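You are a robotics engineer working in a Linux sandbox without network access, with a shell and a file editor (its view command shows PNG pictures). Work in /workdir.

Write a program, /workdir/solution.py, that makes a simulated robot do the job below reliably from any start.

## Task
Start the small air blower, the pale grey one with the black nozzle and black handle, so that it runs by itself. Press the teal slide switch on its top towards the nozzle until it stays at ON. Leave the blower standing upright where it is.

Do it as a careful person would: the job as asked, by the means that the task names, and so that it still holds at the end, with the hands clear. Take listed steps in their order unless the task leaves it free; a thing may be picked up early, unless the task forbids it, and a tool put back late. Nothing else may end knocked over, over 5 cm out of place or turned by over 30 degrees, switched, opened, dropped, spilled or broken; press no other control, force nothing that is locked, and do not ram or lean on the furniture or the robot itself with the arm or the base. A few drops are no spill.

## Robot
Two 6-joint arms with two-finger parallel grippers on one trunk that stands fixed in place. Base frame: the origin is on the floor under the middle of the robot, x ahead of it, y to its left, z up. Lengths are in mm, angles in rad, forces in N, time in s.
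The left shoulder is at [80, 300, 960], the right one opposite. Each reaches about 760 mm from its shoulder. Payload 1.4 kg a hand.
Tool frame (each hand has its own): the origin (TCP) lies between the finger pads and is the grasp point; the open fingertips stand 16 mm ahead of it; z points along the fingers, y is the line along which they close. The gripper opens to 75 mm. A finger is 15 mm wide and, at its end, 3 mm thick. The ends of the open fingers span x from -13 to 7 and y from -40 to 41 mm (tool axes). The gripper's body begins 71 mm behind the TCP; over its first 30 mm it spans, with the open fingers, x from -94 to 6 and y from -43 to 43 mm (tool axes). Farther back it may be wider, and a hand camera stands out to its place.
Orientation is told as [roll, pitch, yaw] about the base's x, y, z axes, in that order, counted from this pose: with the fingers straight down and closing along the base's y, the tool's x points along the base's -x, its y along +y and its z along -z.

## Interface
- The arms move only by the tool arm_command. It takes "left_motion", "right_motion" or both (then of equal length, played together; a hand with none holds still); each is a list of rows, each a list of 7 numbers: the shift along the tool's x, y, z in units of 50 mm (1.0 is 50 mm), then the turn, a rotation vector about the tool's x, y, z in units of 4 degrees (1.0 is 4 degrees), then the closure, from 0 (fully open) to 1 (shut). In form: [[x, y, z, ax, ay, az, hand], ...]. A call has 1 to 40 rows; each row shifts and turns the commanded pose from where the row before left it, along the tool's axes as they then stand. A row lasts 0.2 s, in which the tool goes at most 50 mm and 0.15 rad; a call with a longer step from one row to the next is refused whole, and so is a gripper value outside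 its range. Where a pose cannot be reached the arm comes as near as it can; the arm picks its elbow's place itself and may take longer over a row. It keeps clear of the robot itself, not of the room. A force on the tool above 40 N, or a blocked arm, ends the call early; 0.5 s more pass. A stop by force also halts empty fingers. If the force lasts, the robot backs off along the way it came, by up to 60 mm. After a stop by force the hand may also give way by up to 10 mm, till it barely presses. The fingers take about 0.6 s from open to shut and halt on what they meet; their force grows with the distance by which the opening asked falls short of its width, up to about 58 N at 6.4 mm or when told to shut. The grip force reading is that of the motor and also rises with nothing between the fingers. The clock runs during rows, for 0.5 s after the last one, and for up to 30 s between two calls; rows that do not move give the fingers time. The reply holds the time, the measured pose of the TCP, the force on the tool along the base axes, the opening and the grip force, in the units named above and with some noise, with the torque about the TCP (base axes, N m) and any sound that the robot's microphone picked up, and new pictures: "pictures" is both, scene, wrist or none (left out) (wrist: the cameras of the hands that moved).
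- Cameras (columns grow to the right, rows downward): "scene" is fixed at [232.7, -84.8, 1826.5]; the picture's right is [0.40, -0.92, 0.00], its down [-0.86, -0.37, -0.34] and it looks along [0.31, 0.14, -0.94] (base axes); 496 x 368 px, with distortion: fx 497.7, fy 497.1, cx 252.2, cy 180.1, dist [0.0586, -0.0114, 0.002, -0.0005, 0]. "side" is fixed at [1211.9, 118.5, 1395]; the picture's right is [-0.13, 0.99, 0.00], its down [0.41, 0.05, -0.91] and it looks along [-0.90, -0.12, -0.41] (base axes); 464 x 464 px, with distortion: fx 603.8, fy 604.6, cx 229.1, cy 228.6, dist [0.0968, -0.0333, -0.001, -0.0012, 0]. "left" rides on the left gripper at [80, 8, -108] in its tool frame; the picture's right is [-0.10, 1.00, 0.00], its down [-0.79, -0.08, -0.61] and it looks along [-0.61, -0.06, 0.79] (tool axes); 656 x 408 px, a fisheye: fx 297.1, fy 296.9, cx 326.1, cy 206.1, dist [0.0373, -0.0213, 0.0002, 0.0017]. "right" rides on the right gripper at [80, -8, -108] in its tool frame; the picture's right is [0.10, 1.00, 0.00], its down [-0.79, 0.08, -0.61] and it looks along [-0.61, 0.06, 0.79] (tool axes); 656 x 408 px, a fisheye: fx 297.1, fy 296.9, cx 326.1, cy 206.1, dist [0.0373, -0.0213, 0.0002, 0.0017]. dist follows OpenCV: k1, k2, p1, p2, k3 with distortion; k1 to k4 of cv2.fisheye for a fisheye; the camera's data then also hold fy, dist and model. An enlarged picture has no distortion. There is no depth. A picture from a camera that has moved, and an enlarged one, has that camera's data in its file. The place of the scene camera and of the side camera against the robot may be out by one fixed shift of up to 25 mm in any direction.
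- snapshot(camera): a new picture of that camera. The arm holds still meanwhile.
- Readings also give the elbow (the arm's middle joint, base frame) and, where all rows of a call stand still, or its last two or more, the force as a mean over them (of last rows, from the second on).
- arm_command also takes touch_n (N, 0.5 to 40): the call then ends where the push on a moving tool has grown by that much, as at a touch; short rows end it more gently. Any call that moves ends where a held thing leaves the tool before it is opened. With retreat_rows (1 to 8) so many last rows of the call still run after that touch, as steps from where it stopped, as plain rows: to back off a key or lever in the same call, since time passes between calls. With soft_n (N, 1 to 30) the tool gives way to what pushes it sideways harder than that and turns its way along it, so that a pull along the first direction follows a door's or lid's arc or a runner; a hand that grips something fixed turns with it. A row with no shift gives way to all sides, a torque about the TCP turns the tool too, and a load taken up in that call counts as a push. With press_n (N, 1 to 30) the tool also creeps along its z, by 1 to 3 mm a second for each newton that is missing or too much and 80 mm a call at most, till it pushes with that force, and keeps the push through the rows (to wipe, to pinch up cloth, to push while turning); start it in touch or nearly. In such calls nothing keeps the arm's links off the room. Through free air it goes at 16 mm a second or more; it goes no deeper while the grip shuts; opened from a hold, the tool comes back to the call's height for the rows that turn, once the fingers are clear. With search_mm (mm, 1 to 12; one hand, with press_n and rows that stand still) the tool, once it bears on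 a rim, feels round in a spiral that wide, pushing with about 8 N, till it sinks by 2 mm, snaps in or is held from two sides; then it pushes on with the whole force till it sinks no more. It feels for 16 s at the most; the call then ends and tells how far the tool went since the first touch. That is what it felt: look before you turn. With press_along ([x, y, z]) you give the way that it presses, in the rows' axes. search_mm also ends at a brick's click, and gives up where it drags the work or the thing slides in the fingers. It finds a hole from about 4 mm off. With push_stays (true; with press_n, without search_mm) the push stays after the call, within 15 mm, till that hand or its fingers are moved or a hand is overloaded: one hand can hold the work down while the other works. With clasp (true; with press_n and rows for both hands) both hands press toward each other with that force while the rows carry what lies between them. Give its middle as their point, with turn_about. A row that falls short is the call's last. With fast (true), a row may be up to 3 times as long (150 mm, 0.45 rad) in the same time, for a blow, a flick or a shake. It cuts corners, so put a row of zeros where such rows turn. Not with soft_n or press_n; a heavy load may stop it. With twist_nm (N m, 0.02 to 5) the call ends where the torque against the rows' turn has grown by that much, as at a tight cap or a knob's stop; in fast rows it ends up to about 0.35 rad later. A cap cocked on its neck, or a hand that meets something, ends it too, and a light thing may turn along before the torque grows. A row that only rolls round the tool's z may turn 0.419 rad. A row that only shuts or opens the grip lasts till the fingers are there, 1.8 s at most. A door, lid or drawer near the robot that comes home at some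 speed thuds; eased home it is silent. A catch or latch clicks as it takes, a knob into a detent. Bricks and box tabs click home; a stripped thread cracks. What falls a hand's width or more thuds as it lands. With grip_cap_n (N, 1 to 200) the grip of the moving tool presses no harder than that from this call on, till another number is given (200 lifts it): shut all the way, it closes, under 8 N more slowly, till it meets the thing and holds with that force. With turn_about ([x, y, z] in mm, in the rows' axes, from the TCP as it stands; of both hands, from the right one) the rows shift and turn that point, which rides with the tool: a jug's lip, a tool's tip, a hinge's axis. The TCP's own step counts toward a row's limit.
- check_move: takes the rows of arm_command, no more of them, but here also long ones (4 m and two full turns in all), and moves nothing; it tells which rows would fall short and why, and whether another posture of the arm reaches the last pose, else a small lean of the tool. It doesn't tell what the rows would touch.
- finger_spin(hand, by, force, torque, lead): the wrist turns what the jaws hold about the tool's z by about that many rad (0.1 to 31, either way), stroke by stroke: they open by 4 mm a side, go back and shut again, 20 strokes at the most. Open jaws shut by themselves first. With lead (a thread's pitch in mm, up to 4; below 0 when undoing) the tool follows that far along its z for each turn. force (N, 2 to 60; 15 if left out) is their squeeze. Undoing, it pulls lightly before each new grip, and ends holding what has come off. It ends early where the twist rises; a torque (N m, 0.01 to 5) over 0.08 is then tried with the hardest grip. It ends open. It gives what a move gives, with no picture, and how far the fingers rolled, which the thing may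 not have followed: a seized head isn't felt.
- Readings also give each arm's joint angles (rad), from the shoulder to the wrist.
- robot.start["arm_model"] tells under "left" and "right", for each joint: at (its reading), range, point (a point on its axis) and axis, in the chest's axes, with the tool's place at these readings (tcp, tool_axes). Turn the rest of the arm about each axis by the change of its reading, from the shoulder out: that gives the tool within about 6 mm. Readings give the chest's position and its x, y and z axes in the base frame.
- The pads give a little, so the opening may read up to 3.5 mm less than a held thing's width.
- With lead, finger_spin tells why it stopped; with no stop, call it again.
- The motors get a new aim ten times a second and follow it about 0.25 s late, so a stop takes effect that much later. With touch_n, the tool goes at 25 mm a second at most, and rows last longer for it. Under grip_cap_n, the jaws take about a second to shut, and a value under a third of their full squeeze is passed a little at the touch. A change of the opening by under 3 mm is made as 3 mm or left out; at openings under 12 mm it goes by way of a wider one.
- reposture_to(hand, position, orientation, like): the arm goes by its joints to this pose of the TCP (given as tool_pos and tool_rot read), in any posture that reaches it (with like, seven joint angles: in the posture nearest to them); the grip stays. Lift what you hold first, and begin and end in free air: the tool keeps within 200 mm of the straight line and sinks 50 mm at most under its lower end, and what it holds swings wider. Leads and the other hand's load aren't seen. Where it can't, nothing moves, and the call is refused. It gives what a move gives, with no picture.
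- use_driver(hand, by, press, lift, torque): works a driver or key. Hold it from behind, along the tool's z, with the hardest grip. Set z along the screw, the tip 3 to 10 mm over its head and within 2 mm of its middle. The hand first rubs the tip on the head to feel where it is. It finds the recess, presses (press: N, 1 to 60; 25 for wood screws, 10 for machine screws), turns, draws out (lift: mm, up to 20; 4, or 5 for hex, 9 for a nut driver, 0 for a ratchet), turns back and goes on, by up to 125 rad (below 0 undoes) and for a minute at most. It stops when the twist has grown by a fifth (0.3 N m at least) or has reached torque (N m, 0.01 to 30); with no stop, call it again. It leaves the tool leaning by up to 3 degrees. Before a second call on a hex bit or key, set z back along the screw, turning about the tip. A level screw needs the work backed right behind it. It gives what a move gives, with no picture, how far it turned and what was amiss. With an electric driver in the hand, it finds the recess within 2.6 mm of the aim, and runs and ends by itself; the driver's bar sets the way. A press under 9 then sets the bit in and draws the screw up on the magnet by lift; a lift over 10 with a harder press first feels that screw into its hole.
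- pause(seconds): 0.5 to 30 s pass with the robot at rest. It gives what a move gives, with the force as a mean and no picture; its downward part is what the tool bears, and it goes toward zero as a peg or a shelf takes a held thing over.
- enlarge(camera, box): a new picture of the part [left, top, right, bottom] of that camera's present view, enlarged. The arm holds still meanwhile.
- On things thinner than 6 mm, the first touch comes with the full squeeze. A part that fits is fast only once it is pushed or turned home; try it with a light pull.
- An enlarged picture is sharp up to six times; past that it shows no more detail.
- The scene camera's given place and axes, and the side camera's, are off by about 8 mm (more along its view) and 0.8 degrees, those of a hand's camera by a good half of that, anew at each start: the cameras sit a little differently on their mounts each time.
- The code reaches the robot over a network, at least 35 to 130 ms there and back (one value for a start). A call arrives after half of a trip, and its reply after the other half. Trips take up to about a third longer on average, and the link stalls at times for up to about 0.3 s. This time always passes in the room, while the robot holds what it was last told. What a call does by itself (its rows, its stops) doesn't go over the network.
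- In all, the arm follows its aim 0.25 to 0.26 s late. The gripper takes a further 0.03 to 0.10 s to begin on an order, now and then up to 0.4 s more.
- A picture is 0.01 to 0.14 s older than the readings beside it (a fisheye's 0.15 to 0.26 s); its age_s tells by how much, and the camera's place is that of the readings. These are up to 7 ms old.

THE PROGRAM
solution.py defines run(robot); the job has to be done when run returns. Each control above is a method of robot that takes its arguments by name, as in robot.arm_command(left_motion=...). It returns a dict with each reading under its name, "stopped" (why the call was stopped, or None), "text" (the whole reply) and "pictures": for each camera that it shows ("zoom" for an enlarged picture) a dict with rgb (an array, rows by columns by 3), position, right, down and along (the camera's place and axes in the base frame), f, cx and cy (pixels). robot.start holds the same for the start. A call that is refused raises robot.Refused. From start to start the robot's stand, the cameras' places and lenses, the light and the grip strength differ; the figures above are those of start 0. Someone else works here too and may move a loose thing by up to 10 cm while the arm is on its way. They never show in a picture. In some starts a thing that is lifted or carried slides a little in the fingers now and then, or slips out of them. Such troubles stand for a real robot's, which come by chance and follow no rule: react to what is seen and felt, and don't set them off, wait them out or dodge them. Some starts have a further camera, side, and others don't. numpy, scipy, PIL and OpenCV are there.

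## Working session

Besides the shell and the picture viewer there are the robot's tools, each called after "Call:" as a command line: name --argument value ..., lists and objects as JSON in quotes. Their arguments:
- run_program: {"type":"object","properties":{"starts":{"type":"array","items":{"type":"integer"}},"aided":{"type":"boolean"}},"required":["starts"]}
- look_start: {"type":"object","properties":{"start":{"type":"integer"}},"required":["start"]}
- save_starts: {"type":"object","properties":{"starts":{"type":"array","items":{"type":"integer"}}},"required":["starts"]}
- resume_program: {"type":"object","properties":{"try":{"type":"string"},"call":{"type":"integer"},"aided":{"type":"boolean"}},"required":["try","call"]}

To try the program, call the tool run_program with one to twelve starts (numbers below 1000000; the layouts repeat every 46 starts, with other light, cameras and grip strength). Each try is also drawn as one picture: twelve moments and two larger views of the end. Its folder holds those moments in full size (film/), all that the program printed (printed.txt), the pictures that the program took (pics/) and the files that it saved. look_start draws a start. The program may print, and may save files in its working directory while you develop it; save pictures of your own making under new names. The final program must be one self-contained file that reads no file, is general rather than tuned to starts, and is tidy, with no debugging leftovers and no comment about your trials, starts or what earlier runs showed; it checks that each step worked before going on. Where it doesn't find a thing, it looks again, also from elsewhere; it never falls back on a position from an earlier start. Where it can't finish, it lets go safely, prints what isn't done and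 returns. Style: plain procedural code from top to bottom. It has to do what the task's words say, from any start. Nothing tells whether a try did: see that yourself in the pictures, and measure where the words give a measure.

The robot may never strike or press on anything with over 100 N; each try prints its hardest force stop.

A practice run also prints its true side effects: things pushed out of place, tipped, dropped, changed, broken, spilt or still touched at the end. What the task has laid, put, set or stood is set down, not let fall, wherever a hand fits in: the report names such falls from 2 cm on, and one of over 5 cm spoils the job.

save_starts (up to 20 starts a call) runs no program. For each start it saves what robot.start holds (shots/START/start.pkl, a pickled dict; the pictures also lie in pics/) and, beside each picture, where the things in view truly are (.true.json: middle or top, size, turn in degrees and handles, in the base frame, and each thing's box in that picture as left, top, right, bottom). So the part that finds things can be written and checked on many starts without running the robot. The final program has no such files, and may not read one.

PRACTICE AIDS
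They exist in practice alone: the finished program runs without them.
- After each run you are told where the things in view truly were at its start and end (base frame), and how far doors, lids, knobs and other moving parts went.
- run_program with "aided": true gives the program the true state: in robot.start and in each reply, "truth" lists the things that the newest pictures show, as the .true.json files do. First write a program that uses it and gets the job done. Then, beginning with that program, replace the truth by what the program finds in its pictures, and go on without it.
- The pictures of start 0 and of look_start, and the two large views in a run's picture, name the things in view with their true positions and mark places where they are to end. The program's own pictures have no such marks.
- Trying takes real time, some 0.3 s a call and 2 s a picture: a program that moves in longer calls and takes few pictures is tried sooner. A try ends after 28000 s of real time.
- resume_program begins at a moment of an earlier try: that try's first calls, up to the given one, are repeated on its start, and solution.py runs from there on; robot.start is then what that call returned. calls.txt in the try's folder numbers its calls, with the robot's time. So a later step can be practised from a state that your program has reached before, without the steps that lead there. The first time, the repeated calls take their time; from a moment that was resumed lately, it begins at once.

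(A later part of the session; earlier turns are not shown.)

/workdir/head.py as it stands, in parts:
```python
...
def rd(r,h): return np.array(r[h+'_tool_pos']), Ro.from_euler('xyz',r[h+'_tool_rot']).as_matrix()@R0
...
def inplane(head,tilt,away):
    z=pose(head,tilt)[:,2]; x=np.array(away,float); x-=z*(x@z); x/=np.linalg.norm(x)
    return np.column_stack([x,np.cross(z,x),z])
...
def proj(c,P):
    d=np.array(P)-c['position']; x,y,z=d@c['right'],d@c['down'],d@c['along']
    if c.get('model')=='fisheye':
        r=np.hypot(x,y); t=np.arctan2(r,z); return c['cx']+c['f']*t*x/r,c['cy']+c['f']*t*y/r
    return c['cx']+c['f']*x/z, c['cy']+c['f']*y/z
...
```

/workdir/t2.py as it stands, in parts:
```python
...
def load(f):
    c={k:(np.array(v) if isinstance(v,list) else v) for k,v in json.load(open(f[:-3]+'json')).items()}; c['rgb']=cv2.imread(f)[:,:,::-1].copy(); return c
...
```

View /workdir/v.png

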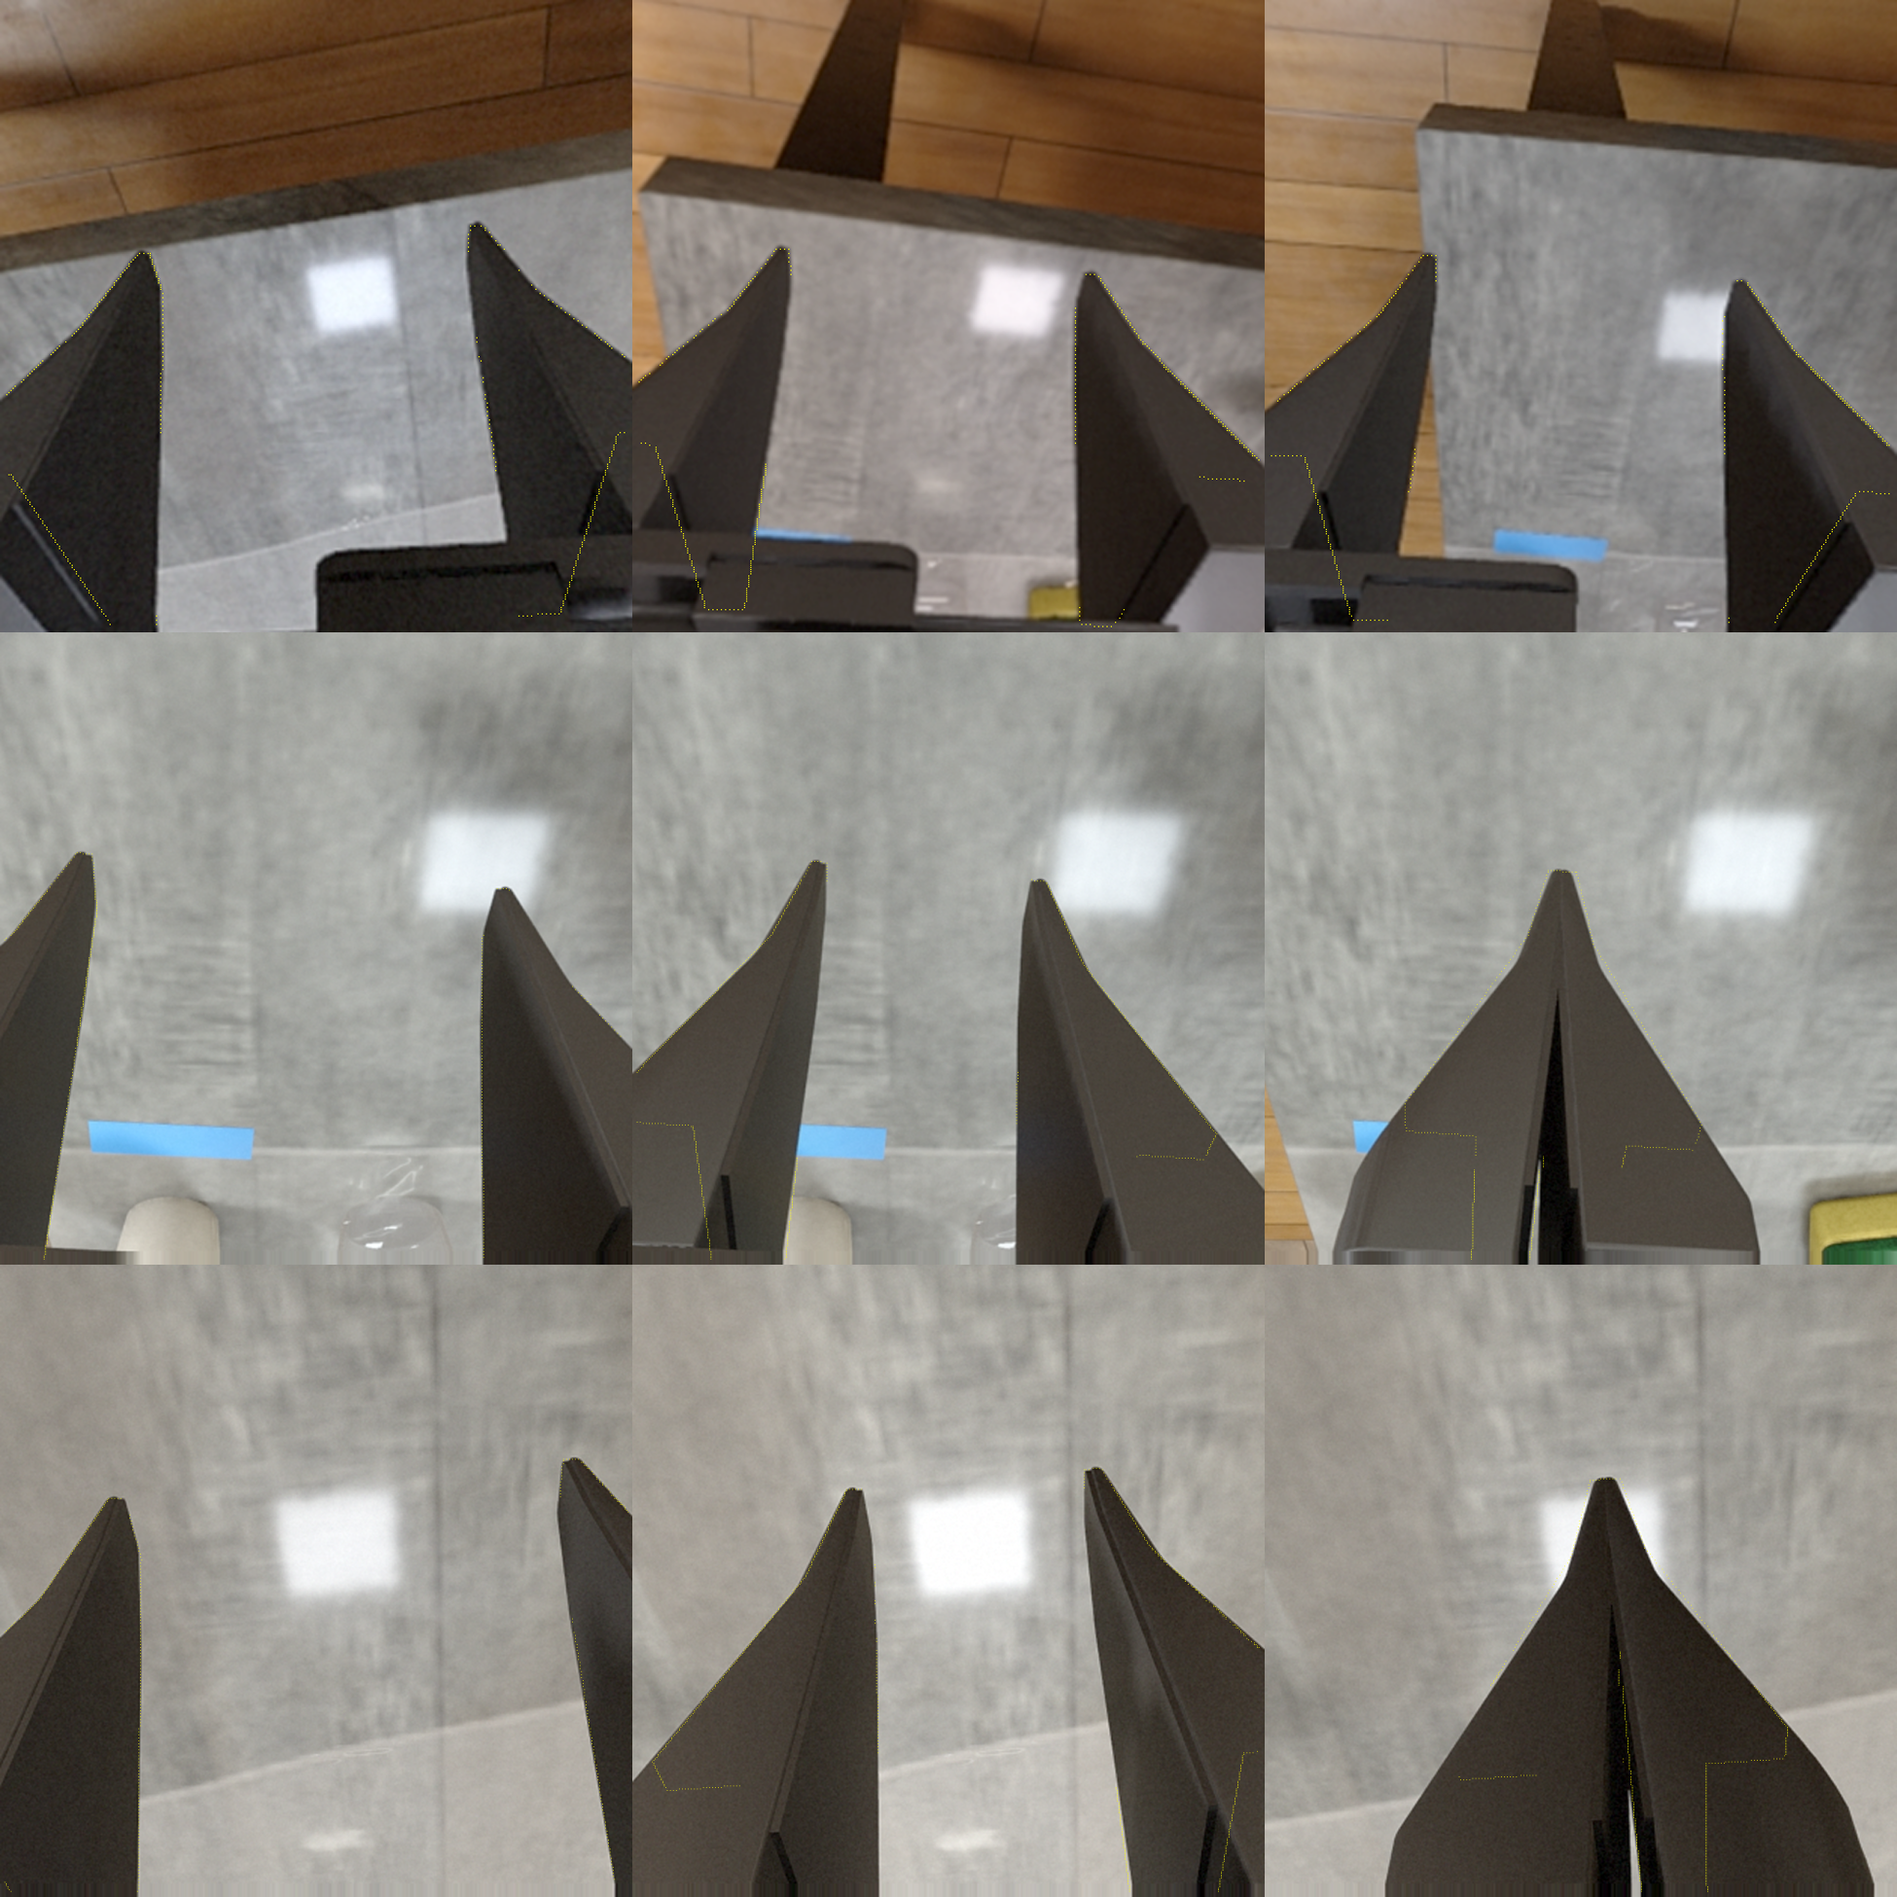

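```bash
cd /workdir; cat > core.py <<'E'
"""Switch the air blower on: one hand steadies it by the nozzle, the other slides the knob.

Poses are 4 x 4 matrices, lengths are mm. The blower's own frame lies under the middle
of its foot, with x towards the nozzle and z up.
"""
import itertools

import cv2
import numpy as np
from scipy.ndimage import map_coordinates
from scipy.optimize import least_squares
from scipy.spatial import ConvexHull
from scipy.spatial.transform import Rotation

HANDS = ("left", "right")
BACK, DARK, PALE, TEAL = range(4)

AXIS_Z = 128.0
PLATE_Z = 153.0
KNOB = np.array([-12.0, 0.0, 158.0])
KNOB_HALF = 6.0
TRAVEL = 12.0
MIDDLE = np.array([12.0, 0.0, 92.0])
FINGERTIP = np.array([6.3, 0.0, 13.3])


class Trouble(Exception):
    """A step did not work."""


# ---------------------------------------------------------------- poses

def unit(v):
    return np.asarray(v, float) / np.linalg.norm(v)


def frame(position=(0, 0, 0), axes=np.eye(3)):
    pose = np.eye(4)
    pose[:3, :3], pose[:3, 3] = axes, position
    return pose


def turned(vector):
    return Rotation.from_rotvec(vector).as_matrix()


def turn_between(a, b):
    """Rotation vector from pose a to pose b, in a's axes."""
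    return Rotation.from_matrix(a[:3, :3].T @ b[:3, :3]).as_rotvec()


def place(pose, points):
    return np.asarray(points, float) @ pose[:3, :3].T + pose[:3, 3]


def shifted(pose, by):
    return frame(by) @ pose


inv = np.linalg.inv


# ---------------------------------------------------------------- shapes, as convex solids

def solid(points):
    points = np.array(points, float)
    planes = np.unique(ConvexHull(points).equations.round(6), axis=0)
    return planes[:, :3], -planes[:, 3], points


def block(low, high, radius=0.0):
    low, high = np.array(low, float), np.array(high, float)
    normals = np.array([unit(d) for d in itertools.product((-1, 0, 1), repeat=3)
                        if any(d) and (radius or np.abs(d).sum() == 1)])
    offsets = normals @ (low + high) / 2 + np.abs(normals) @ ((high - low) / 2 - radius) + radius
    return normals, offsets, np.array(list(itertools.product(*zip(low, high))))


def cone(x0, r0, x1, r1):
    angles = np.linspace(0, 2 * np.pi, 32, endpoint=False)
    return solid([(x, r * np.cos(a), AXIS_Z + r * np.sin(a)) for x, r in ((x0, r0), (x1, r1)) for a in angles])


BODY = [
    (DARK, cone(40.2, 12.9, 87.6, 5.5)),
    (PALE, cone(26.2, 23.1, 40.2, 17.5)),
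    (PALE, cone(-37.2, 23.1, 26.2, 23.1)),
    (PALE, cone(-42.0, 18.0, -37.2, 23.1)),
    (DARK, cone(-43.1, 15.8, -42.0, 15.8)),
    (DARK, block((-35.7, -9.9, 149), (24.2, 9.9, PLATE_Z))),
    (DARK, block((-17.4, -14.6, 10), (17.4, 14.6, 110.3), 9.7)),
    (DARK, block((-30.6, -22.4, 0), (30.6, 22.4, 19.4), 5.3)),
]


def blower_shape(slide):
    x = KNOB[0] + slide
    return BODY + [(TEAL, block((x - KNOB_HALF, -6.2, PLATE_Z), (x + KNOB_HALF, 6.2, 162.3), 2.2))]


def finger_shape(opening):
    """Both fingers in the tool frame: a blade and a rib each."""
    blade = [(x, y, 0) for x in (0, -13) for y in (-0.1, 2.5)]
    blade += [(x, y, -85) for x in (6.2, -78) for y in (1.6, 12.7)]
    rib = [(x, y, -18.1) for x in (-0.7, -5.7) for y in (1.4, 4.7)]
    rib += [(x, y, -85) for x in (4.2, -0.8) for y in (7, 26.9)]
    return [(DARK, solid((np.array(piece) + FINGERTIP + [0, opening / 2, 0]) * [1, side, 1]))
            for side in (-1, 1) for piece in (blade, rib)]


PALM = (DARK, block((-96, -75, -100), (14, 75, -58)))


# ---------------------------------------------------------------- pictures

def camera_pose(picture):
    axes = np.column_stack([picture["right"], picture["down"], picture["along"]])
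    return frame(picture["position"], Rotation.from_matrix(axes).as_matrix())


def to_pixels(picture, rays):
    """Pixels of directions given in the camera's axes."""
    x, y, z = np.moveaxis(rays, -1, 0)
    if picture.get("model") == "fisheye":
        radius = np.hypot(x, y) + 1e-9
        angle = np.arctan2(radius, z)
        scale = angle * np.polyval([*picture["dist"][::-1], 1], angle ** 2) / radius
        x, y = x * scale, y * scale
    else:
        x, y = x / np.maximum(z, 1e-6), y / np.maximum(z, 1e-6)
        k1, k2, p1, p2, k3 = picture.get("dist", np.zeros(5))
        q = x * x + y * y
        scale = 1 + k1 * q + k2 * q ** 2 + k3 * q ** 3
        x, y = (x * scale + 2 * p1 * x * y + p2 * (q + 2 * x * x),
                y * scale + p1 * (q + 2 * y * y) + 2 * p2 * x * y)
    return np.stack([picture["cx"] + picture["f"] * x, picture["cy"] + picture.get("fy", picture["f"]) * y], -1)


def to_ray(picture, pixel):
    """Unit direction of a pixel in the camera's axes."""
    aim = np.zeros(2)
    for _ in range(12):
        angle = np.linalg.norm(aim)
        ray = np.r_[aim * np.sinc(angle / np.pi), np.cos(angle)]
        aim = aim + 0.7 * (pixel - to_pixels(picture, ray)) / picture["f"]
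    return ray


def grey_and_teal(rgb):
    r, g, b = cv2.GaussianBlur(rgb.astype(np.float32), (0, 0), 0.8).transpose(2, 0, 1)
    return np.sqrt((r + g + b) / 3 + 10) * 8, np.maximum(np.minimum(g, 1.25 * b) - r, 0) / (g + 25) * 120


def view_of(picture, camera, point, half, size, in_front=None):
    """An undistorted square view centred on a point; in_front is a (shape, pose) that hides things."""
    towards = point - camera[:3, 3]
    z = unit(towards)
    x = unit(np.cross(camera[:3, 1], z))
    pose = frame(camera[:3, 3], np.column_stack([x, np.cross(z, x), z]))
    f = size / 2 * np.linalg.norm(towards) / half
    grid = (np.arange(size) - (size - 1) / 2) / f
    rays = np.stack([*np.meshgrid(grid, grid), np.ones((size, size))], -1)
    uv = to_pixels(picture, rays @ (camera[:3, :3].T @ pose[:3, :3]).T).astype(np.float32)
    rgb = cv2.remap(picture["rgb"], uv[..., 0], uv[..., 1], cv2.INTER_CUBIC, borderMode=cv2.BORDER_REPLICATE)
    grey, teal = grey_and_teal(rgb)
    clear = ((uv >= 0) & (uv <= np.array(picture["rgb"].shape[1::-1]) - 1)).all(-1)
    view = dict(pose=pose, f=f, size=size, rays=rays.astype(np.float32), grey=grey, teal=teal, clear=clear)
    if in_front:
        clear &= cv2.dilate(render(view, *in_front)[0], np.ones((5, 5), np.uint8)) == BACK
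    return view


def render(view, shape, pose):
    """Colour class and depth of a shape at each pixel of a view."""
    size = view["size"]
    colours, depths = np.zeros((size, size), np.uint8), np.full((size, size), np.inf, np.float32)
    eye = inv(pose) @ view["pose"]
    for colour, (normals, offsets, corners) in shape:
        corners = place(inv(eye), corners)
        window = np.s_[:, :]
        if corners[:, 2].min() > 1:
            uv = corners[:, :2] / corners[:, 2:] * view["f"] + size / 2
            (left, top), (right, bottom) = np.clip([uv.min(0) - 1, uv.max(0) + 2], 0, size).astype(int)
            window = np.s_[top:bottom, left:right]
        rays = view["rays"][window]
        gaps = offsets - normals @ eye[:3, 3] + 1e-7
        if not rays.size or gaps.min() > 0:
            continue
        nearness = (normals @ eye[:3, :3] / gaps[:, None]).astype(np.float32) @ rays.reshape(-1, 3).T
        enters = nearness[gaps < 0].min(0).reshape(rays.shape[:2])
        leaves = nearness[gaps > 0].max(0).reshape(rays.shape[:2])
        hit = (enters > leaves) & (enters > 1 / depths[window])
        colours[window][hit], depths[window][hit] = colour, 1 / enters[hit]
    return colours, depths


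def outline(view, shape, pose):
    """Points on the shape's colour borders: pixel, outward normal, depth and colour inside."""
    colours, depths = render(view, shape, pose)
    found = []
    for colour, beside in ((TEAL, (BACK, DARK, PALE)), (DARK, (BACK, PALE)), (PALE, (BACK,))):
        inside, outside = colours == colour, np.isin(colours, beside)
        slope = -np.dstack(np.gradient(cv2.GaussianBlur(inside.astype(np.float32), (0, 0), 1.2))[::-1])
        for dx, dy in ((1, 0), (0, 1), (-1, 0), (0, -1)):
            y, x = np.argwhere((inside & np.roll(outside, (-dy, -dx), (0, 1)))[3:-3, 3:-3]).T + 3
            normal = slope[y, x] + slope[y + dy, x + dx]
            length = np.linalg.norm(normal, axis=1) + 1e-9
            normal = normal / length[:, None]
            depth = np.minimum(depths[y, x], depths[y + dy, x + dx])
            rows = np.column_stack([x + dx / 2, y + dy / 2, normal, depth, np.full(len(x), colour)])
            found.append(rows[(normal @ [dx, dy] > 0.7) & (length > 0.25) & view["clear"][y, x]])
    found = np.vstack(found)
    return found[:, :2], found[:, 2:4], found[:, 4], found[:, 5]


def edge_offsets(view, pixels, normals, colours, reach):
    """How far the picture's edge lies from each outline point, and how much that counts."""
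    steps = np.arange(-reach - 1, reach + 1.1, 0.5)
    at = (pixels[:, None] + steps[:, None] * normals[:, None]).transpose(2, 0, 1)[::-1]
    profile = np.where((colours == TEAL)[:, None], -map_coordinates(view["teal"], at, order=1, mode="nearest"),
                       map_coordinates(view["grey"], at, order=1, mode="nearest"))
    clear = map_coordinates(view["clear"].astype(np.uint8), at, order=0)
    rise = (profile[:, 2:] - profile[:, :-2]) * clear[:, 2:] * clear[:, :-2]
    rise[colours == PALE] = np.abs(rise[colours == PALE])
    before, here, after = rise[:, :-2], rise[:, 1:-1], rise[:, 2:]
    steps = steps[2:-2]
    merit = ((here >= after) & (here > before)) * np.sqrt(np.maximum(here, 0)) * np.exp(-0.5 * (steps / reach) ** 2)
    best = np.arange(len(pixels)), merit.argmax(1)
    before, here, after = before[best], here[best], after[best]
    weights = np.clip((here - 1.5) / 4, 0, 1) * (merit[best] > 0) * np.where(colours == PALE, 0.3, 1)
    offsets = steps[best[1]] + 0.25 * (before - after) / np.minimum(before - 2 * here + after, -1e-6)
    return np.where(weights > 0, offsets, 0), weights


def fit(view, shape_at, pose, slide, reaches, pivot, stiffness, use=None):
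    """Lay a shape's outline on the picture's edges: pose, knob slide and the share of the outline that matches.

    stiffness holds the turn about each axis of the shape to that of the pose given.
    """
    first, eye = pose, view["pose"]
    for reach in reaches:
        pixels, normals, depths, colours = outline(view, shape_at(slide), pose)
        flat = (pixels - (view["size"] - 1) / 2) / view["f"]
        points = place(inv(pose) @ eye, np.column_stack([flat * depths[:, None], depths]))
        counts = use(points) if use else np.ones(len(points), bool)
        if counts.sum() < 60:
            return dict(pose=pose, slide=slide, match=0.0, knob=0.0)
        offsets, weights = edge_offsets(view, pixels, normals, colours, reach)
        pull = np.column_stack([normals, -(normals * flat).sum(1)]) * (view["f"] / depths)[:, None]
        pull = pull @ (pose[:3, :3].T @ eye[:3, :3]).T
        effect = np.column_stack([pull, np.cross(points - pivot, pull), pull[:, 0] * (colours == TEAL)])
        prior = np.r_[0.01, 0.01, 0.01, stiffness, 2.0]
        home = np.r_[0, 0, 0, turn_between(pose, first), 0]
        trust = weights * counts
        for _ in range(6):
            step = np.linalg.solve(effect.T * trust @ effect + np.diag(prior), effect.T * trust @ offsets + prior * home)
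            misses = offsets - effect @ step
            trust = weights * counts / (1 + (misses / (0.3 * reach)) ** 2) ** 2
        pose = pose @ frame(pivot + step[:3], turned(step[3:6])) @ frame(-pivot)
        slide = float(np.clip(slide + step[6], -2, TRAVEL + 2))
    matches = (np.abs(misses) < 1) & (weights > 0.1)
    return dict(pose=pose, slide=slide, match=matches[counts & (colours != PALE)].mean(),
                knob=matches[colours == TEAL].sum() * depths.mean() / view["f"])


def knob_candidates(picture, camera):
    """Teal patches: the direction of each and the distance at which it would be the size of the knob."""
    teal = grey_and_teal(picture["rgb"])[1]
    _, labels, stats, centres = cv2.connectedComponentsWithStats((teal > 28).astype(np.uint8))
    found = []
    for i in np.flatnonzero(stats[1:, 4] >= 6) + 1:
        patch = teal[labels == i]
        area = (patch > patch.max() / 2).sum()
        if patch.max() > 38 and max(stats[i, 2:4]) < 3 * min(stats[i, 2:4]):
            found.append((camera[:3, :3] @ to_ray(picture, centres[i]), 13 * picture["f"] / np.sqrt(area)))
    return found


def likeness(view, pose, slide):
    """How well the picture's light and dark areas agree with the blower at this pose, up to 1."""
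    colours = render(view, blower_shape(slide), pose)[0]
    near = (cv2.dilate(colours, np.ones((9, 9), np.uint8)) > 0) & view["clear"]
    drawn = np.array([0.55, 0.0, 1.0, 0.5])[colours[near]]
    if near.sum() < 200 or drawn.std() == 0:
        return 0.0
    return np.mean((drawn - drawn.mean()) * view["grey"][near]) / (drawn.std() * view["grey"][near].std() + 1e-6)


def fit_blower(picture, camera, pose, slide, in_front):
    """Refine a guess at the blower's pose. A fixed camera knows which way is up; a hand's camera less so."""
    level = 3e3 if in_front else 1e6
    view = view_of(picture, camera, place(pose, MIDDLE), 125, 160, in_front)
    rough = fit(view, blower_shape, pose, slide, (10, 8, 6, 4, 3), MIDDLE, (level, level, 1e3))
    if rough["match"] < 0.4:
        return dict(rough, match=0.0)
    view = view_of(picture, camera, place(rough["pose"], MIDDLE), 115, 340, in_front)
    return fit(view, blower_shape, rough["pose"], rough["slide"], (6, 4, 3, 2, 2), MIDDLE, (level, level, 1e3))


def locate(picture, camera, guess=None, slide=0.0, in_front=None):
    """The blower in one picture, or None. Starts from the guess, and from each teal patch if that fits poorly."""
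    best = fit_blower(picture, camera, guess, slide, in_front) if guess is not None else dict(match=0.0)
    if best["match"] < 0.85:
        eye, starts = camera[:3, 3], []
        for ray, distance in knob_candidates(picture, camera):
            if guess is None:
                turns = [turned([0, 0, a]) for a in np.radians(np.arange(0, 360, 15))]
            elif np.linalg.norm(np.cross(place(guess, KNOB) - eye, ray)) < 160 and distance < 700:
                turns = [guess[:3, :3] @ turned([0, 0, a]) for a in np.radians([-30, -15, 0, 15, 30])]
            else:
                continue
            view = view_of(picture, camera, eye + ray * distance - [0, 0, 40], 150, 110, in_front)
            for scale, axes in itertools.product((0.7, 0.8, 0.9, 1.0, 1.12, 1.25), turns):
                pose = frame(eye + ray * distance * scale - axes @ (KNOB + [slide, 0, 0]), axes)
                starts.append((likeness(view, pose, slide), pose))
        for _, pose in sorted(starts, key=lambda start: -start[0])[:4]:
            best = max(best, fit_blower(picture, camera, pose, slide, in_front), key=lambda seen: seen["match"])
            if best["match"] >= 0.85:
                break
    return best if best["match"] > 0.6 else None


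def camera_mount(picture, tool, opening):
    """Where a hand's camera sits in the tool frame, measured on the open fingertips; None if they aren't made out."""
    given, shape = inv(tool) @ camera_pose(picture), finger_shape(opening)
    view = view_of(picture, given, np.array([0, 0, -5.0]), 70, 300)
    best = dict(match=0.0)
    for shift in ((0, 0, 0), (6, 0, 5), (-6, 0, -5), (0, 7, 0), (0, -7, 0)):
        seen = fit(view, lambda _: shape, frame(shift), 0, (20, 14, 9, 6, 4, 3, 2), given[:3, 3], (2e5,) * 3,
                   lambda points: (points[:, 2] > -33) & (points[:, 0] > -45))
        best = max(best, seen, key=lambda s: s["match"])
        if best["match"] > 0.9:
            break
    return inv(best["pose"]) @ given if best["match"] > 0.75 else None
E
cat > t6.py <<'E'
import pickle,time,json,glob
from core import *
from head import rd
np.set_printoptions(precision=2,suppress=True,linewidth=170)
M=[]
for s in range(36):
    d=pickle.load(open(f'shots/{s}/start.pkl','rb')); t=time.time(); o=[]
    for h in HANDS:
        m=camera_mount(d['pictures'][h],frame(*rd(d,h)),75); o.append(None if m is None else m[:3,3]); M.append(m[:3,3]*[1,1 if h=='left' else -1,1])
    K=[t for t in json.load(open(f'shots/{s}/pics/000_scene.true.json'))['things'] if t['name']=='blower switch'][0]['centre']
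    c=d['pictures']['scene']; cam=camera_pose(c)
    C=knob_candidates(c,cam)
    r=locate(c,cam)
    print(s,o,[(int(np.linalg.norm(np.cross(K-cam[:3,3],r_))),round(ds/np.linalg.norm(K-cam[:3,3]),2)) for r_,ds in C], r and (place(r['pose'],KNOB)-K,round(r['match'],2),round(r['slide'],1),Rotation.from_matrix(r['pose'][:3,:3]).as_euler('xyz',degrees=True)),round(time.time()-t,1))
print(np.mean(M,0),np.std(M,0))
E
python3 t6.py | sed 's/array//g; s/np.float64//g'
```

```text
0 [([  75.6 ,    9.16, -105.63]), ([  85.85,   -5.68, -112.01])] [(406, (1.81)), (429, (0.38)), (404, (2.06)), (250, (1.54)), (89, (0.42)), (20, (0.96)), (334, (0.37))] (([ -8.13, -19.74,  -0.3 ]), (0.7), -2.0, ([ -0.02,  -0.09, -89.25])) 2.7
1 [([  77.96,   12.85, -106.35]), ([  77.41,   -8.86, -106.46])] [(280, (0.42)), (294, (1.32)), (65, (0.41)), (17, (0.94))] (([15.4 ,  3.23, 11.14]), (0.81), -0.7, ([  0.02,   0.11, -89.76])) 1.8
2 [([  78.49,    9.05, -102.67]), ([  85.82,   -9.47, -109.45])] [(268, (0.39)), (309, (1.37)), (57, (0.38)), (13, (0.85))] None 2.6
3 [([  78.44,    3.15, -107.47]), ([  88.25,   -4.22, -114.49])] [(415, (1.62)), (78, (0.37)), (26, (0.83)), (293, (0.55))] (([-0.41, 19.59, 38.32]), (0.7), -1.3, ([ -0.02,   0.05, -89.44])) 1.7
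4 [([  81.4 ,    7.93, -119.5 ]), ([  87.7 ,   -8.49, -113.38])] [(370, (2.19)), (396, (2.32)), (268, (1.47)), (451, (0.37)), (71, (0.4)), (15, (0.93)), (294, (0.45))] None 2.3
5 [([  79.64,    9.99, -112.59]), ([  77.99,   -4.77, -104.36])] [(483, (0.77)), (61, (0.4)), (26, (0.91)), (284, (0.39))] None 1.6
6 [([ 73.09,  12.13, -99.51]), ([  89.26,   -7.01, -114.98])] [(267, (0.42)), (95, (0.35)), (15, (0.84))] (([ 8.84, -5.03, 24.52]), (0.67), -0.1, ([ -0.03,   0.02, -89.59])) 1.4
7 [([  73.02,   11.13, -105.66]), ([  86.61,   -6.48, -113.83])] [(99, (0.4)), (316, (0.39)), (26, (0.89))] None 1.8
8 [([  81.96,   10.92, -111.29]), ([  84.5 ,   -9.15, -110.04])] [(411, (2.7)), (277, (1.71)), (449, (0.4)), (77, (0.43)), (27, (0.97)), (288, (0.66))] None 2.6
9 [([  80.91,    5.45, -113.56]), ([  78.16,  -11.62, -107.29])] [(280, (1.27)), (277, (0.43)), (57, (0.42)), (11, (0.92))] (([ 6.74, -2.1 , 15.64]), (0.63), -0.2, ([  0.01,   0.1 , -90.34])) 2.1
10 [([ 73.21,   5.42, -98.58]), ([  76.28,   -4.26, -105.84])] [(267, (0.42)), (290, (1.21)), (50, (0.4)), (1, (0.87))] None 1.7
11 [([  75.69,    6.95, -105.15]), ([  83.7 ,   -9.83, -118.64])] [(271, (1.97)), (424, (0.48)), (327, (0.42)), (24, (1.02))] (([ 23.19, -18.17, -12.42]), (0.63), -2.0, ([  0.01,  -0.07, -89.65])) 1.4
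12 [([  75.37,    3.2 , -100.05]), ([  80.97,   -3.61, -108.93])] [(432, (0.16)), (269, (1.64)), (17, (0.9))] (([14.67,  3.19, 11.16]), (0.83), -1.7, ([ -0.  ,  -0.01, -89.53])) 1.5
13 [([  76.23,    5.46, -101.71]), ([  78.58,   -3.33, -108.77])] [(302, (1.86)), (78, (0.4)), (12, (0.91)), (305, (0.36))] None 1.4
14 [([  75.2 ,    9.81, -104.17]), ([  78.15,  -12.13, -110.2 ])] [(394, (1.9)), (391, (2.08)), (253, (1.44)), (441, (0.37)), (72, (0.4)), (5, (0.92)), (301, (0.48))] (([-4.2 , -2.38, -0.13]), (0.78), -1.6, ([  0.02,  -0.04, -89.36])) 1.8
15 [([  88.61,    7.35, -114.48]), ([  77.38,   -2.68, -107.1 ])] [(268, (1.19)), (10, (0.87)), (88, (0.39)), (330, (0.33))] (([8.2 , 3.38, 7.05]), (0.85), -1.9, ([ -0.06,   0.03, -89.92])) 1.4
16 [([  77.25,    8.38, -106.07]), ([  74.38,  -13.85, -101.92])] [(500, (0.1)), (457, (1.61)), (503, (0.32)), (11, (1.05))] (([-6.62,  9.66, 12.82]), (0.66), -1.6, ([ -0.01,  -0.02, -89.85])) 1.4
17 [([  78.31,    8.77, -108.64]), ([  85.28,   -4.9 , -116.21])] [(379, (1.82)), (394, (2.68)), (240, (1.82)), (425, (0.42)), (78, (0.46)), (11, (1.01)), (323, (0.42))] (([-13.78,  -3.25,   6.23]), (0.73), -1.2, ([ -0.05,  -0.04, -89.57])) 1.7
18 [([  82.08,   -0.91, -111.72]), ([  76.98,  -12.18, -103.27])] [(283, (2.37)), (59, (0.41)), (25, (0.89)), (283, (0.48))] (([-14.84,  20.56,   0.03]), (0.64), -1.4, ([ -0.01,   0.05, -89.71])) 1.3
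19 [([  81.98,    5.9 , -112.12]), ([  81.87,   -9.36, -112.49])] [(296, (1.78)), (283, (0.41)), (63, (0.4)), (7, (0.91))] None 2.2
20 [([  78.94,    8.92, -105.2 ]), ([ 76.89, -12.9 , -99.15])] [(278, (1.42)), (72, (0.39)), (17, (0.87))] None 1.8
21 [([  71.48,    8.4 , -107.5 ]), ([  84.39,   -6.69, -113.55])] [(297, (0.41)), (281, (1.18)), (71, (0.4)), (15, (0.89))] (([  0.08, -14.16,  15.95]), (0.74), -1.0, ([ -0.04,   0.05, -90.3 ])) 1.8
22 [([  81.53,    8.73, -102.46]), ([  76.75,   -4.49, -112.22])] [(272, (1.31)), (274, (0.44)), (53, (0.42)), (10, (0.94))] (([9.07, 0.49, 7.23]), (0.77), -1.1, ([  0.01,  -0.09, -89.82])) 1.7
23 [([  78.68,   11.04, -109.75]), ([  77.56,   -8.97, -105.17])] [(459, (0.39)), (94, (0.41)), (12, (0.91)), (315, (0.41))] None 1.7
24 [([  77.67,    0.67, -101.09]), ([  83.09,   -4.65, -107.57])] [(423, (1.76)), (393, (1.65)), (428, (0.38)), (420, (1.9)), (266, (1.29)), (179, (0.21)), (100, (0.38)), (23, (0.84)), (328, (0.49))] (([  3.67, -24.53,  21.19]), (0.61), -2.0, ([ -0.  ,  -0.09, -89.8 ])) 2.0
25 [([  85.37,    9.27, -110.7 ]), ([  75.15,   -9.97, -110.83])] [(289, (0.39)), (75, (0.39)), (12, (0.89))] (([ 1.71, 11.96,  3.76]), (0.66), -1.9, ([  0.03,   0.01, -89.74])) 1.8
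26 [([  81.48,    5.77, -115.62]), ([  78.49,   -8.35, -102.01])] [(291, (1.36)), (312, (0.4)), (82, (0.4)), (14, (0.89))] (([12.05,  1.65, 11.93]), (0.66), -1.8, ([  0.01,  -0.03, -89.87])) 2.0
27 [([  75.78,    6.73, -102.21]), ([  82.86,   -7.15, -110.33])] [(264, (1.57)), (309, (0.42)), (75, (0.42)), (21, (0.94))] (([-12.64, -17.46,  -3.4 ]), (0.62), -2.0, ([ -0.06,  -0.05, -89.53])) 1.3
28 [([  84.1 ,    8.8 , -113.17]), ([  78.72,   -4.81, -106.36])] [(403, (1.32)), (428, (0.41)), (417, (1.84)), (387, (2.0)), (271, (1.27)), (415, (1.91)), (24, (0.95)), (88, (0.42)), (296, (1.13))] (([24.87,  6.18,  5.61]), (0.77), -1.4, ([  0.02,   0.01, -89.99])) 2.6
29 [([  83.22,    6.17, -115.89]), ([  76.01,   -6.71, -104.12])] [(452, (0.12)), (375, (2.33)), (259, (1.32)), (52, (0.43)), (12, (0.94))] (([-2.16, 10.04, 20.7 ]), (0.6), -1.4, ([ -0.01,  -0.07, -89.51])) 2.5
30 [([  83.39,    5.85, -112.04]), ([  79.33,   -8.41, -106.36])] [(259, (1.52)), (282, (0.44)), (49, (0.43)), (7, (0.95))] (([-5.24,  8.88, 15.31]), (0.66), 0.6, ([ -0.03,   0.1 , -91.21])) 1.5
31 [([  76.99,    7.83, -112.31]), ([  83.42,   -4.97, -107.31])] [(264, (1.39)), (272, (0.45)), (45, (0.43)), (20, (0.93))] (([-20.8 , -11.59,  14.17]), (0.74), 0.8, ([ -0.01,   0.02, -90.95])) 1.5
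32 [([  83.25,    9.69, -113.38]), ([  74.65,   -7.31, -105.57])] [(381, (1.64)), (394, (2.19)), (252, (1.43)), (436, (0.4)), (75, (0.43)), (6, (0.99)), (302, (0.49))] (([ 7.37, -0.49,  1.92]), (0.73), -0.7, ([ -0.04,   0.08, -90.39])) 3.0
33 [([  80.77,    6.32, -106.47]), ([  80.81,   -5.34, -102.62])] [(530, (0.08)), (306, (1.62)), (323, (0.37)), (78, (0.37)), (501, (0.4)), (12, (0.81))] (([ 2.97, -6.92, 23.  ]), (0.64), -1.9, ([ -0.01,   0.05, -90.  ])) 2.7
34 [([  79.27,    5.65, -108.64]), ([  78.7 ,   -9.24, -104.98])] [(274, (1.71)), (269, (0.43)), (40, (0.42)), (11, (0.92))] (([-18.26,   4.68,  17.22]), (0.76), -1.2, ([ -0.01,  -0.01, -89.32])) 2.3
35 [([  69.45,    3.91, -101.64]), ([  78.53,   -8.65, -107.22])] [(272, (1.44)), (259, (0.41)), (28, (0.4)), (25, (0.9))] (([-17.3 ,  24.28,  16.29]), (0.66), -0.7, ([  0.  ,   0.02, -89.05])) 2.3
[  79.67    7.45 -108.19] [4.19 2.91 4.85]
```

```bash
cd /workdir; python3 - <<'E'
s=open('core.py').read()
s=s.replace('''    return np.sqrt((r + g + b) / 3 + 10) * 8, np.maximum(np.minimum(g, 1.25 * b) - r, 0) / (g + 25) * 120
''','''    teal = np.minimum(np.minimum(g, 1.25 * b), 2.5 * g - 1.5 * b) - r
    return np.sqrt((r + g + b) / 3 + 10) * 8, np.maximum(teal, 0) / (g + 25) * 120
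''')
open('core.py','w').write(s)
E
cat > motion.py <<'E'


# ---------------------------------------------------------------- the arms

def tool_pose(reply, hand):
    axes = Rotation.from_euler("xyz", reply[hand + "_tool_rot"]).as_matrix() @ np.diag([-1.0, 1, -1])
    return frame(reply[hand + "_tool_pos"], axes)


def new_arm(robot, hand):
    start = robot.start
    return dict(robot=robot, hand=hand, reply=start, pose=tool_pose(start, hand), aim=tool_pose(start, hand),
                home=tool_pose(start, hand), grip=0.0, mount=None, blower=None)


def reading(arm, name):
    return arm["reply"][arm["hand"] + "_" + name]


def command(arm, aims, speed=150.0, still=1, **options):
    """Lead the commanded pose through the aims on straight lines, at this many mm a second."""
    rows = []
    for aim in aims:
        start = arm["aim"]
        shift, turn = aim[:3, 3] - start[:3, 3], turn_between(start, aim)
        count = int(np.ceil(max(np.linalg.norm(shift) / (0.2 * speed), np.linalg.norm(turn) / 0.12, 1)))
        for i in range(count):
            axes = start[:3, :3] @ turned(turn * i / count)
            rows.append([*(shift @ axes / count / 50), *(np.degrees(turn) / count / 4), arm["grip"]])
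        arm["aim"] = aim
    rows += [[0] * 6 + [arm["grip"]]] * still
    for i in range(0, len(rows), 40):
        motion = {arm["hand"] + "_motion": np.array(rows[i:i + 40], float).tolist()}
        arm["reply"] = arm["robot"].arm_command(**motion, pictures="none", **options)
        arm["pose"] = tool_pose(arm["reply"], arm["hand"])
        if arm["reply"]["stopped"]:
            arm["aim"] = arm["pose"]
            raise Trouble(f"the {arm['hand']} arm stopped: {arm['reply']['stopped']}")


def miss(arm, goal):
    return np.linalg.norm(goal[:3, 3] - arm["pose"][:3, 3])


def go(arm, goal, within=None, speed=150.0, tries=8):
    """Move to a pose; the soft joints trail, so lead the command on until the readings are within so many mm."""
    if miss(arm, goal) > 40:
        command(arm, [goal], speed)
        if within is None:
            return
    for _ in range(tries):
        if within and miss(arm, goal) < within and np.linalg.norm(turn_between(arm["pose"], goal)) < 0.02:
            return
        command(arm, [frame(arm["aim"][:3, 3] + goal[:3, 3] - arm["pose"][:3, 3],
                            arm["aim"][:3, :3] @ turned(turn_between(arm["pose"], goal)))], min(speed, 50), still=0)
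        if within is None:
            return


def set_grip(arm, closure, **options):
    arm["grip"] = closure
    command(arm, [], still=4, **options)


def look(arm, slide=0.0):
    """The blower as this hand's camera sees it, in the frame of this arm's readings."""
    picture = arm["robot"].snapshot(camera=arm["hand"])["pictures"][arm["hand"]]
    in_front = finger_shape(reading(arm, "opening")) + [PALM], arm["pose"]
    seen = locate(picture, arm["pose"] @ arm["mount"], arm["blower"], slide, in_front)
    if seen:
        arm["blower"] = seen["pose"]
    return seen


def look_from_afar(robot, name):
    """The blower as a fixed camera sees it: each teal patch is enlarged and tried."""
    picture = robot.snapshot(camera=name)["pictures"][name]
    camera = camera_pose(picture)
    height, width = picture["rgb"].shape[:2]
    patches = [(camera[:3, 3] + ray * distance, distance) for ray, distance in knob_candidates(picture, camera)]
    for point, distance in sorted(patches, key=lambda patch: np.linalg.norm(patch[0] - [550, 0, 900]))[:5]:
        centre = to_pixels(picture, place(inv(camera), point - [0, 0, 50]))
        half = 120 * picture["f"] / distance
        box = np.clip([centre - half, centre + half], 0, [width, height]).astype(int).ravel().tolist()
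        close_up = robot.enlarge(camera=name, box=box)["pictures"]["zoom"]
        seen = locate(close_up, camera_pose(close_up))
        if seen:
            return seen
    return None


def hold_pose(slant, swing):
    """The tool on the nozzle, in the blower's frame: slant from the axis, swung round it from above."""
    axes = turned([np.radians(swing), 0, 0]) @ turned([0, np.radians(90 - slant), 0]) @ np.diag([1.0, -1, -1])
    return frame((68, 0, AXIS_Z), axes)


def push_pose(heading, tilt, x, above):
    """The tool with its fingertip on the switch's line, in the blower's frame."""
    axes = turned([0, 0, np.radians(heading)]) @ turned([0, -np.radians(tilt), 0]) @ np.diag([-1.0, 1, -1])
    front = FINGERTIP - [5, 0, 0]
    return frame(np.r_[(np.array([x, 0]) - (axes @ front)[:2]), PLATE_Z + above - (axes @ FINGERTIP)[2]], axes)
E
cat > dev.py <<'E'


# ---- development logging
import pickle as _pk, time as _tm
np.set_printoptions(precision=1, suppress=True, linewidth=200)
_LOG = []
def _eul(T): return Rotation.from_matrix(T[:3, :3]).as_euler("xyz", degrees=True)
_locate, _command, _run = locate, command, run
def locate(picture, camera, guess=None, slide=0.0, in_front=None, *a, **k):
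    t = _tm.process_time()
    r = _locate(picture, camera, guess, slide, in_front, *a, **k)
    _LOG.append(dict(picture=dict(picture), camera=camera, guess=guess, slide=slide, in_front=in_front, seen=r))
    if r: print(f"  look#{len(_LOG)-1} knob0", place(r["pose"], KNOB), "rot", _eul(r["pose"]), f"slide {r['slide']:.1f} match {r['match']:.2f} knob {r['knob']:.0f}",
                "tip", place(inv(r["pose"]) @ in_front[1], FINGERTIP) if in_front else "", "tcp", (inv(r["pose"]) @ in_front[1])[:3, 3] if in_front else "", f"{_tm.process_time()-t:.1f}s")
    else: print(f"  look#{len(_LOG)-1} NONE")
    return r
def command(arm, aims, *a, **k):
    try: _command(arm, aims, *a, **k)
    finally:
        r = arm["reply"]; o = "left" if arm["hand"] == "right" else "right"
        tr = [(t["centre"], t.get("now", t.get("tilt")), t.get("yaw")) for t in r.get("truth", []) if "blower" in t["name"]]
        extra = [l for l in r["text"].split("\n") if not l.startswith(("left_", "right_", "chest", "t:", "left joints", "right joints"))]
        print(f"t{r['t']:.1f}", arm["hand"][0], arm["pose"][:3, 3], "lag", arm["pose"][:3, 3] - arm["aim"][:3, 3], "F", reading(arm, "force"), "op", reading(arm, "opening"), reading(arm, "grasp_force"), "| o", r[o + "_tool_pos"], r[o + "_force"], tr or "", extra or "")
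def run(robot):
    try: _run(robot)
    finally: _pk.dump(_LOG, open("log.pkl", "wb"))
E
cat > main.py <<'E'


def run(robot):
    arms = {hand: new_arm(robot, hand) for hand in HANDS}
    for hand, arm in arms.items():
        arm["mount"] = camera_mount(robot.start["pictures"][hand], arm["pose"], reading(arm, "opening"))
    seen = look_from_afar(robot, "scene")
    H, P = arms["right"], arms["left"]
    H["blower"] = P["blower"] = seen["pose"]
    hold = hold_pose(46, 54)
    back = lambda d: hold @ frame((-0.45 * d, 0, -0.9 * d))
    go(H, shifted(H["pose"], (0, 0, 70)))
    go(H, H["blower"] @ back(90)); look(H)
    go(H, H["blower"] @ back(35), 3); look(H)
    go(H, H["blower"] @ hold, 1); look(H)
    go(H, H["blower"] @ hold, 1); look(H)
    set_grip(H, 1.0, grip_cap_n=30); look(H)
    P["grip"] = 1.0
    go(P, shifted(P["pose"], (0, 0, 90)))
    go(P, P["blower"] @ push_pose(45, 50, -70, 60)); look(P)
    go(P, P["blower"] @ push_pose(45, 50, -50, 20), 3); look(P)
    go(P, P["blower"] @ push_pose(45, 50, -45, 4), 1.5); look(P)
    go(P, P["blower"] @ push_pose(45, 50, -28, 3), 1); look(P)
    B = P["blower"]; slide = 0
    for x in range(-25, 6, 3):
        go(P, B @ push_pose(45, 50, x, 3), None); s = look(P, slide)
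        slide = s["slide"] if s else slide
        if x % 2: robot.snapshot(camera="side")
        if slide > 11: break
    go(P, B @ push_pose(45, 50, -30, 5), None); look(P, slide)
    go(P, B @ push_pose(45, 50, -70, 50), None); look(P, slide)
    set_grip(H, 0.0); look(P, slide); look(H, slide)
    go(H, H["blower"] @ back(90))
    look_from_afar(robot, "scene")
E
cat core.py motion.py main.py dev.py > solution.py; python3 -c "
from solution import *
from head import inplane
B=frame((620,0,760),turned([0,0,-np.pi/2]))
print((B@hold_pose(46,54)).round(2)); print(inplane(50,65,[0,-1,0]).round(2).tolist()); print((B@hold_pose(46,54))[:3,:3].round(2).tolist()); print((B@push_pose(45,50,-20,3)).round(2).tolist())"
```

```text
[[  0.56  -0.59   0.58 620.  ]
 [ -0.72  -0.     0.69 -68.  ]
 [ -0.41  -0.81  -0.42 888.  ]
 [  0.     0.     0.     1.  ]]
[[0.56, -0.59, 0.58], [-0.72, -0.0, 0.69], [-0.41, -0.81, -0.42]]
[[0.56, -0.59, 0.58], [-0.72, -0.0, 0.69], [-0.41, -0.81, -0.42]]
[[-0.45, 0.71, 0.54, 613.39], [0.45, 0.71, -0.54, 26.61], [-0.77, 0.0, -0.64, 929.38], [0.0, 0.0, 0.0, 1.0]]
```

Call:
run_program --starts '[0]' --aided true

```text
start 0: the program ran to its end; ended at 60 s after 77 calls; force stops 0; side effects: none; picture: runs/006_start0/film.png
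truly, at the start (base frame, mm): blower switch middle [620.0, 12.0, 918.0], slid to 0.0 (shut 0.0, open 12.0); air blower middle [620.0, -23.0, 837.0], turned -90.0 degrees; large clear cup middle [795.0, -240.0, 819.0], turned -90.0 degrees; paper cup middle [795.0, -355.0, 794.0], turned -90.0 degrees; magenta paint cup middle [780.0, 496.0, 813.0], turned -90.0 degrees; paper cup middle [780.0, 496.0, 794.0], turned -90.0 degrees
truly, at the end (base frame, mm): blower switch middle [614.0, 19.0, 918.0], slid to 0.0 (shut 0.0, open 12.0); air blower middle [615.0, -16.0, 837.0], turned -88.0 degrees; sponge middle [795.0, -110.0, 776.0]; toothpick middle [829.0, 141.0, 761.0], turned -94.0 degrees; large clear cup middle [795.0, -240.0, 819.0], turned -90.0 degrees; paper cup middle [795.0, -355.0, 794.0], turned -90.0 degrees; swipe spreader middle [951.0, -99.0, 768.0], turned -10.0 degrees; white paint cup middle [930.0, -250.0, 807.0], turned -90.0 degrees
truly, parts that move: blower switch slides from 0 (shut) to 12 (open) mm: 0 at the start, 0 to 0.7 on the way, 0 at the end
7.0], 0, -88.0)] 
  look#17 knob0 [617.3   5.  920.2] rot [ -1.9  -2.8 -86.5] slide 0.7 match 0.90 knob 36 tip [ -1.   -1.8 158.7] tcp [ -5.3  -6.1 172.1] 0.2s
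t50.1 l [612.2  -2.  934.1] lag [ 8.6 -4.1 23.6] F [-9.1, 4.2, 0.6] op 0.0 44.1 | o [622.7, -71.9, 885.7] [2.7, 0.1, -0.1] [([621.0, 7.0, 918.0], 0.3, None), ([622.0, -27.0, 837.0], 0, -88.0)] 
  look#18 knob0 [617.4   4.5 919.6] rot [ -2.   -2.7 -86.5] slide 0.7 match 0.91 knob 39 tip [ -0.9  -1.8 158.6] tcp [ -5.2  -6.  172. ] 0.2s
t51.2 l [611.7  -3.4 933.1] lag [ 7.2 -2.1 20.5] F [-8.4, 4.4, 0.0] op 0.0 44.1 | o [622.7, -71.9, 885.7] [2.1, 0.6, 0.1] [([621.0, 7.0, 918.0], 0.3, None), ([622.0, -27.0, 837.0], 0, -88.0)] 
  look#19 knob0 [617.3   4.7 919.9] rot [ -2.   -2.9 -86.5] slide 0.7 match 0.92 knob 35 tip [  0.5  -2.3 157.1] tcp [ -3.6  -6.5 170.5] 0.2s
t52.3 l [611.5  -6.3 930.6] lag [ 5.4  0.1 14.7] F [-12.6, 5.8, -0.5] op 0.0 44.8 | o [622.7, -71.8, 885.7] [3.0, 0.3, 0.4] [([621.0, 7.0, 918.0], 0.3, None), ([622.0, -27.0, 837.0], 0, -88.0)] 
  look#20 knob0 [617.1   4.5 919.9] rot [ -2.2  -2.7 -86.5] slide 0.5 match 0.92 knob 44 tip [  3.1  -2.5 154.5] tcp [ -1.   -6.6 168. ] 0.2s
t54.0 l [608.7   8.4 931.6] lag [  2.9 -18.1   9.5] F [7.7, -5.1, 1.8] op 0.0 44.6 | o [619.8, -65.6, 886.5] [1.8, -0.1, 0.0] [([616.0, 17.0, 918.0], -0.0, None), ([617.0, -18.0, 837.0], 1, -88.0)] 
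  look#21 knob0 [614.6  19.1 921.1] rot [ -1.9  -3.1 -85.8] slide 0.2 match 0.92 knob 42 tip [  3.4  -2.8 154.4] tcp [ -1.2  -7.  167.7] 0.1s
t55.5 l [611.3  68.  968. ] lag [  1.   -0.6 -11.9] F [10.6, -3.6, 1.2] op 0.0 44.3 | o [617.9, -61.2, 887.5] [3.2, 0.8, 0.3] [([614.0, 23.0, 918.0], 0.0, None), ([615.0, -14.0, 838.0], 1, -88.0)] 
  look#22 knob0 [613.6  20.8 926.6] rot [ -1.4  -4.4 -86.1] slide 0.4 match 0.90 knob 38 tip [-52.2   3.7 189.2] tcp [-56.   -0.3 202.9] 0.1s
t57.5 r [619.5 -63.5 887.2] lag [-1.6  3.2 -5.8] F [1.8, 0.9, -1.2] op 74.8 0.1 | o [610.8, 67.3, 968.0] [4.2, -1.0, -0.1] [([614.0, 19.0, 918.0], 0.0, None), ([615.0, -16.0, 837.0], 0, -88.0)] 
  look#23 knob0 [613.9  16.3 923.8] rot [ -1.6  -2.9 -86.3] slide 0.4 match 0.89 knob 39 tip [-57.3   3.5 191.2] tcp [-61.5  -0.5 204.8] 0.2s
  look#24 NONE
t59.9 r [554.9 -94.9 939.1] lag [ 2.7  1.3 -0. ] F [3.6, 2.6, 0.4] op 74.8 0.0 | o [610.8, 67.3, 968.2] [3.7, -2.2, -0.8] [([614.0, 19.0, 918.0], 0.0, None), ([615.0, -16.0, 837.0], 0, -88.0)] 
  look#25 knob0 [600.4  -1.5 931.4] rot [  0.   -0.  -87.7] slide -0.3 match 0.79 knob 38 tip  tcp  0.9s
```

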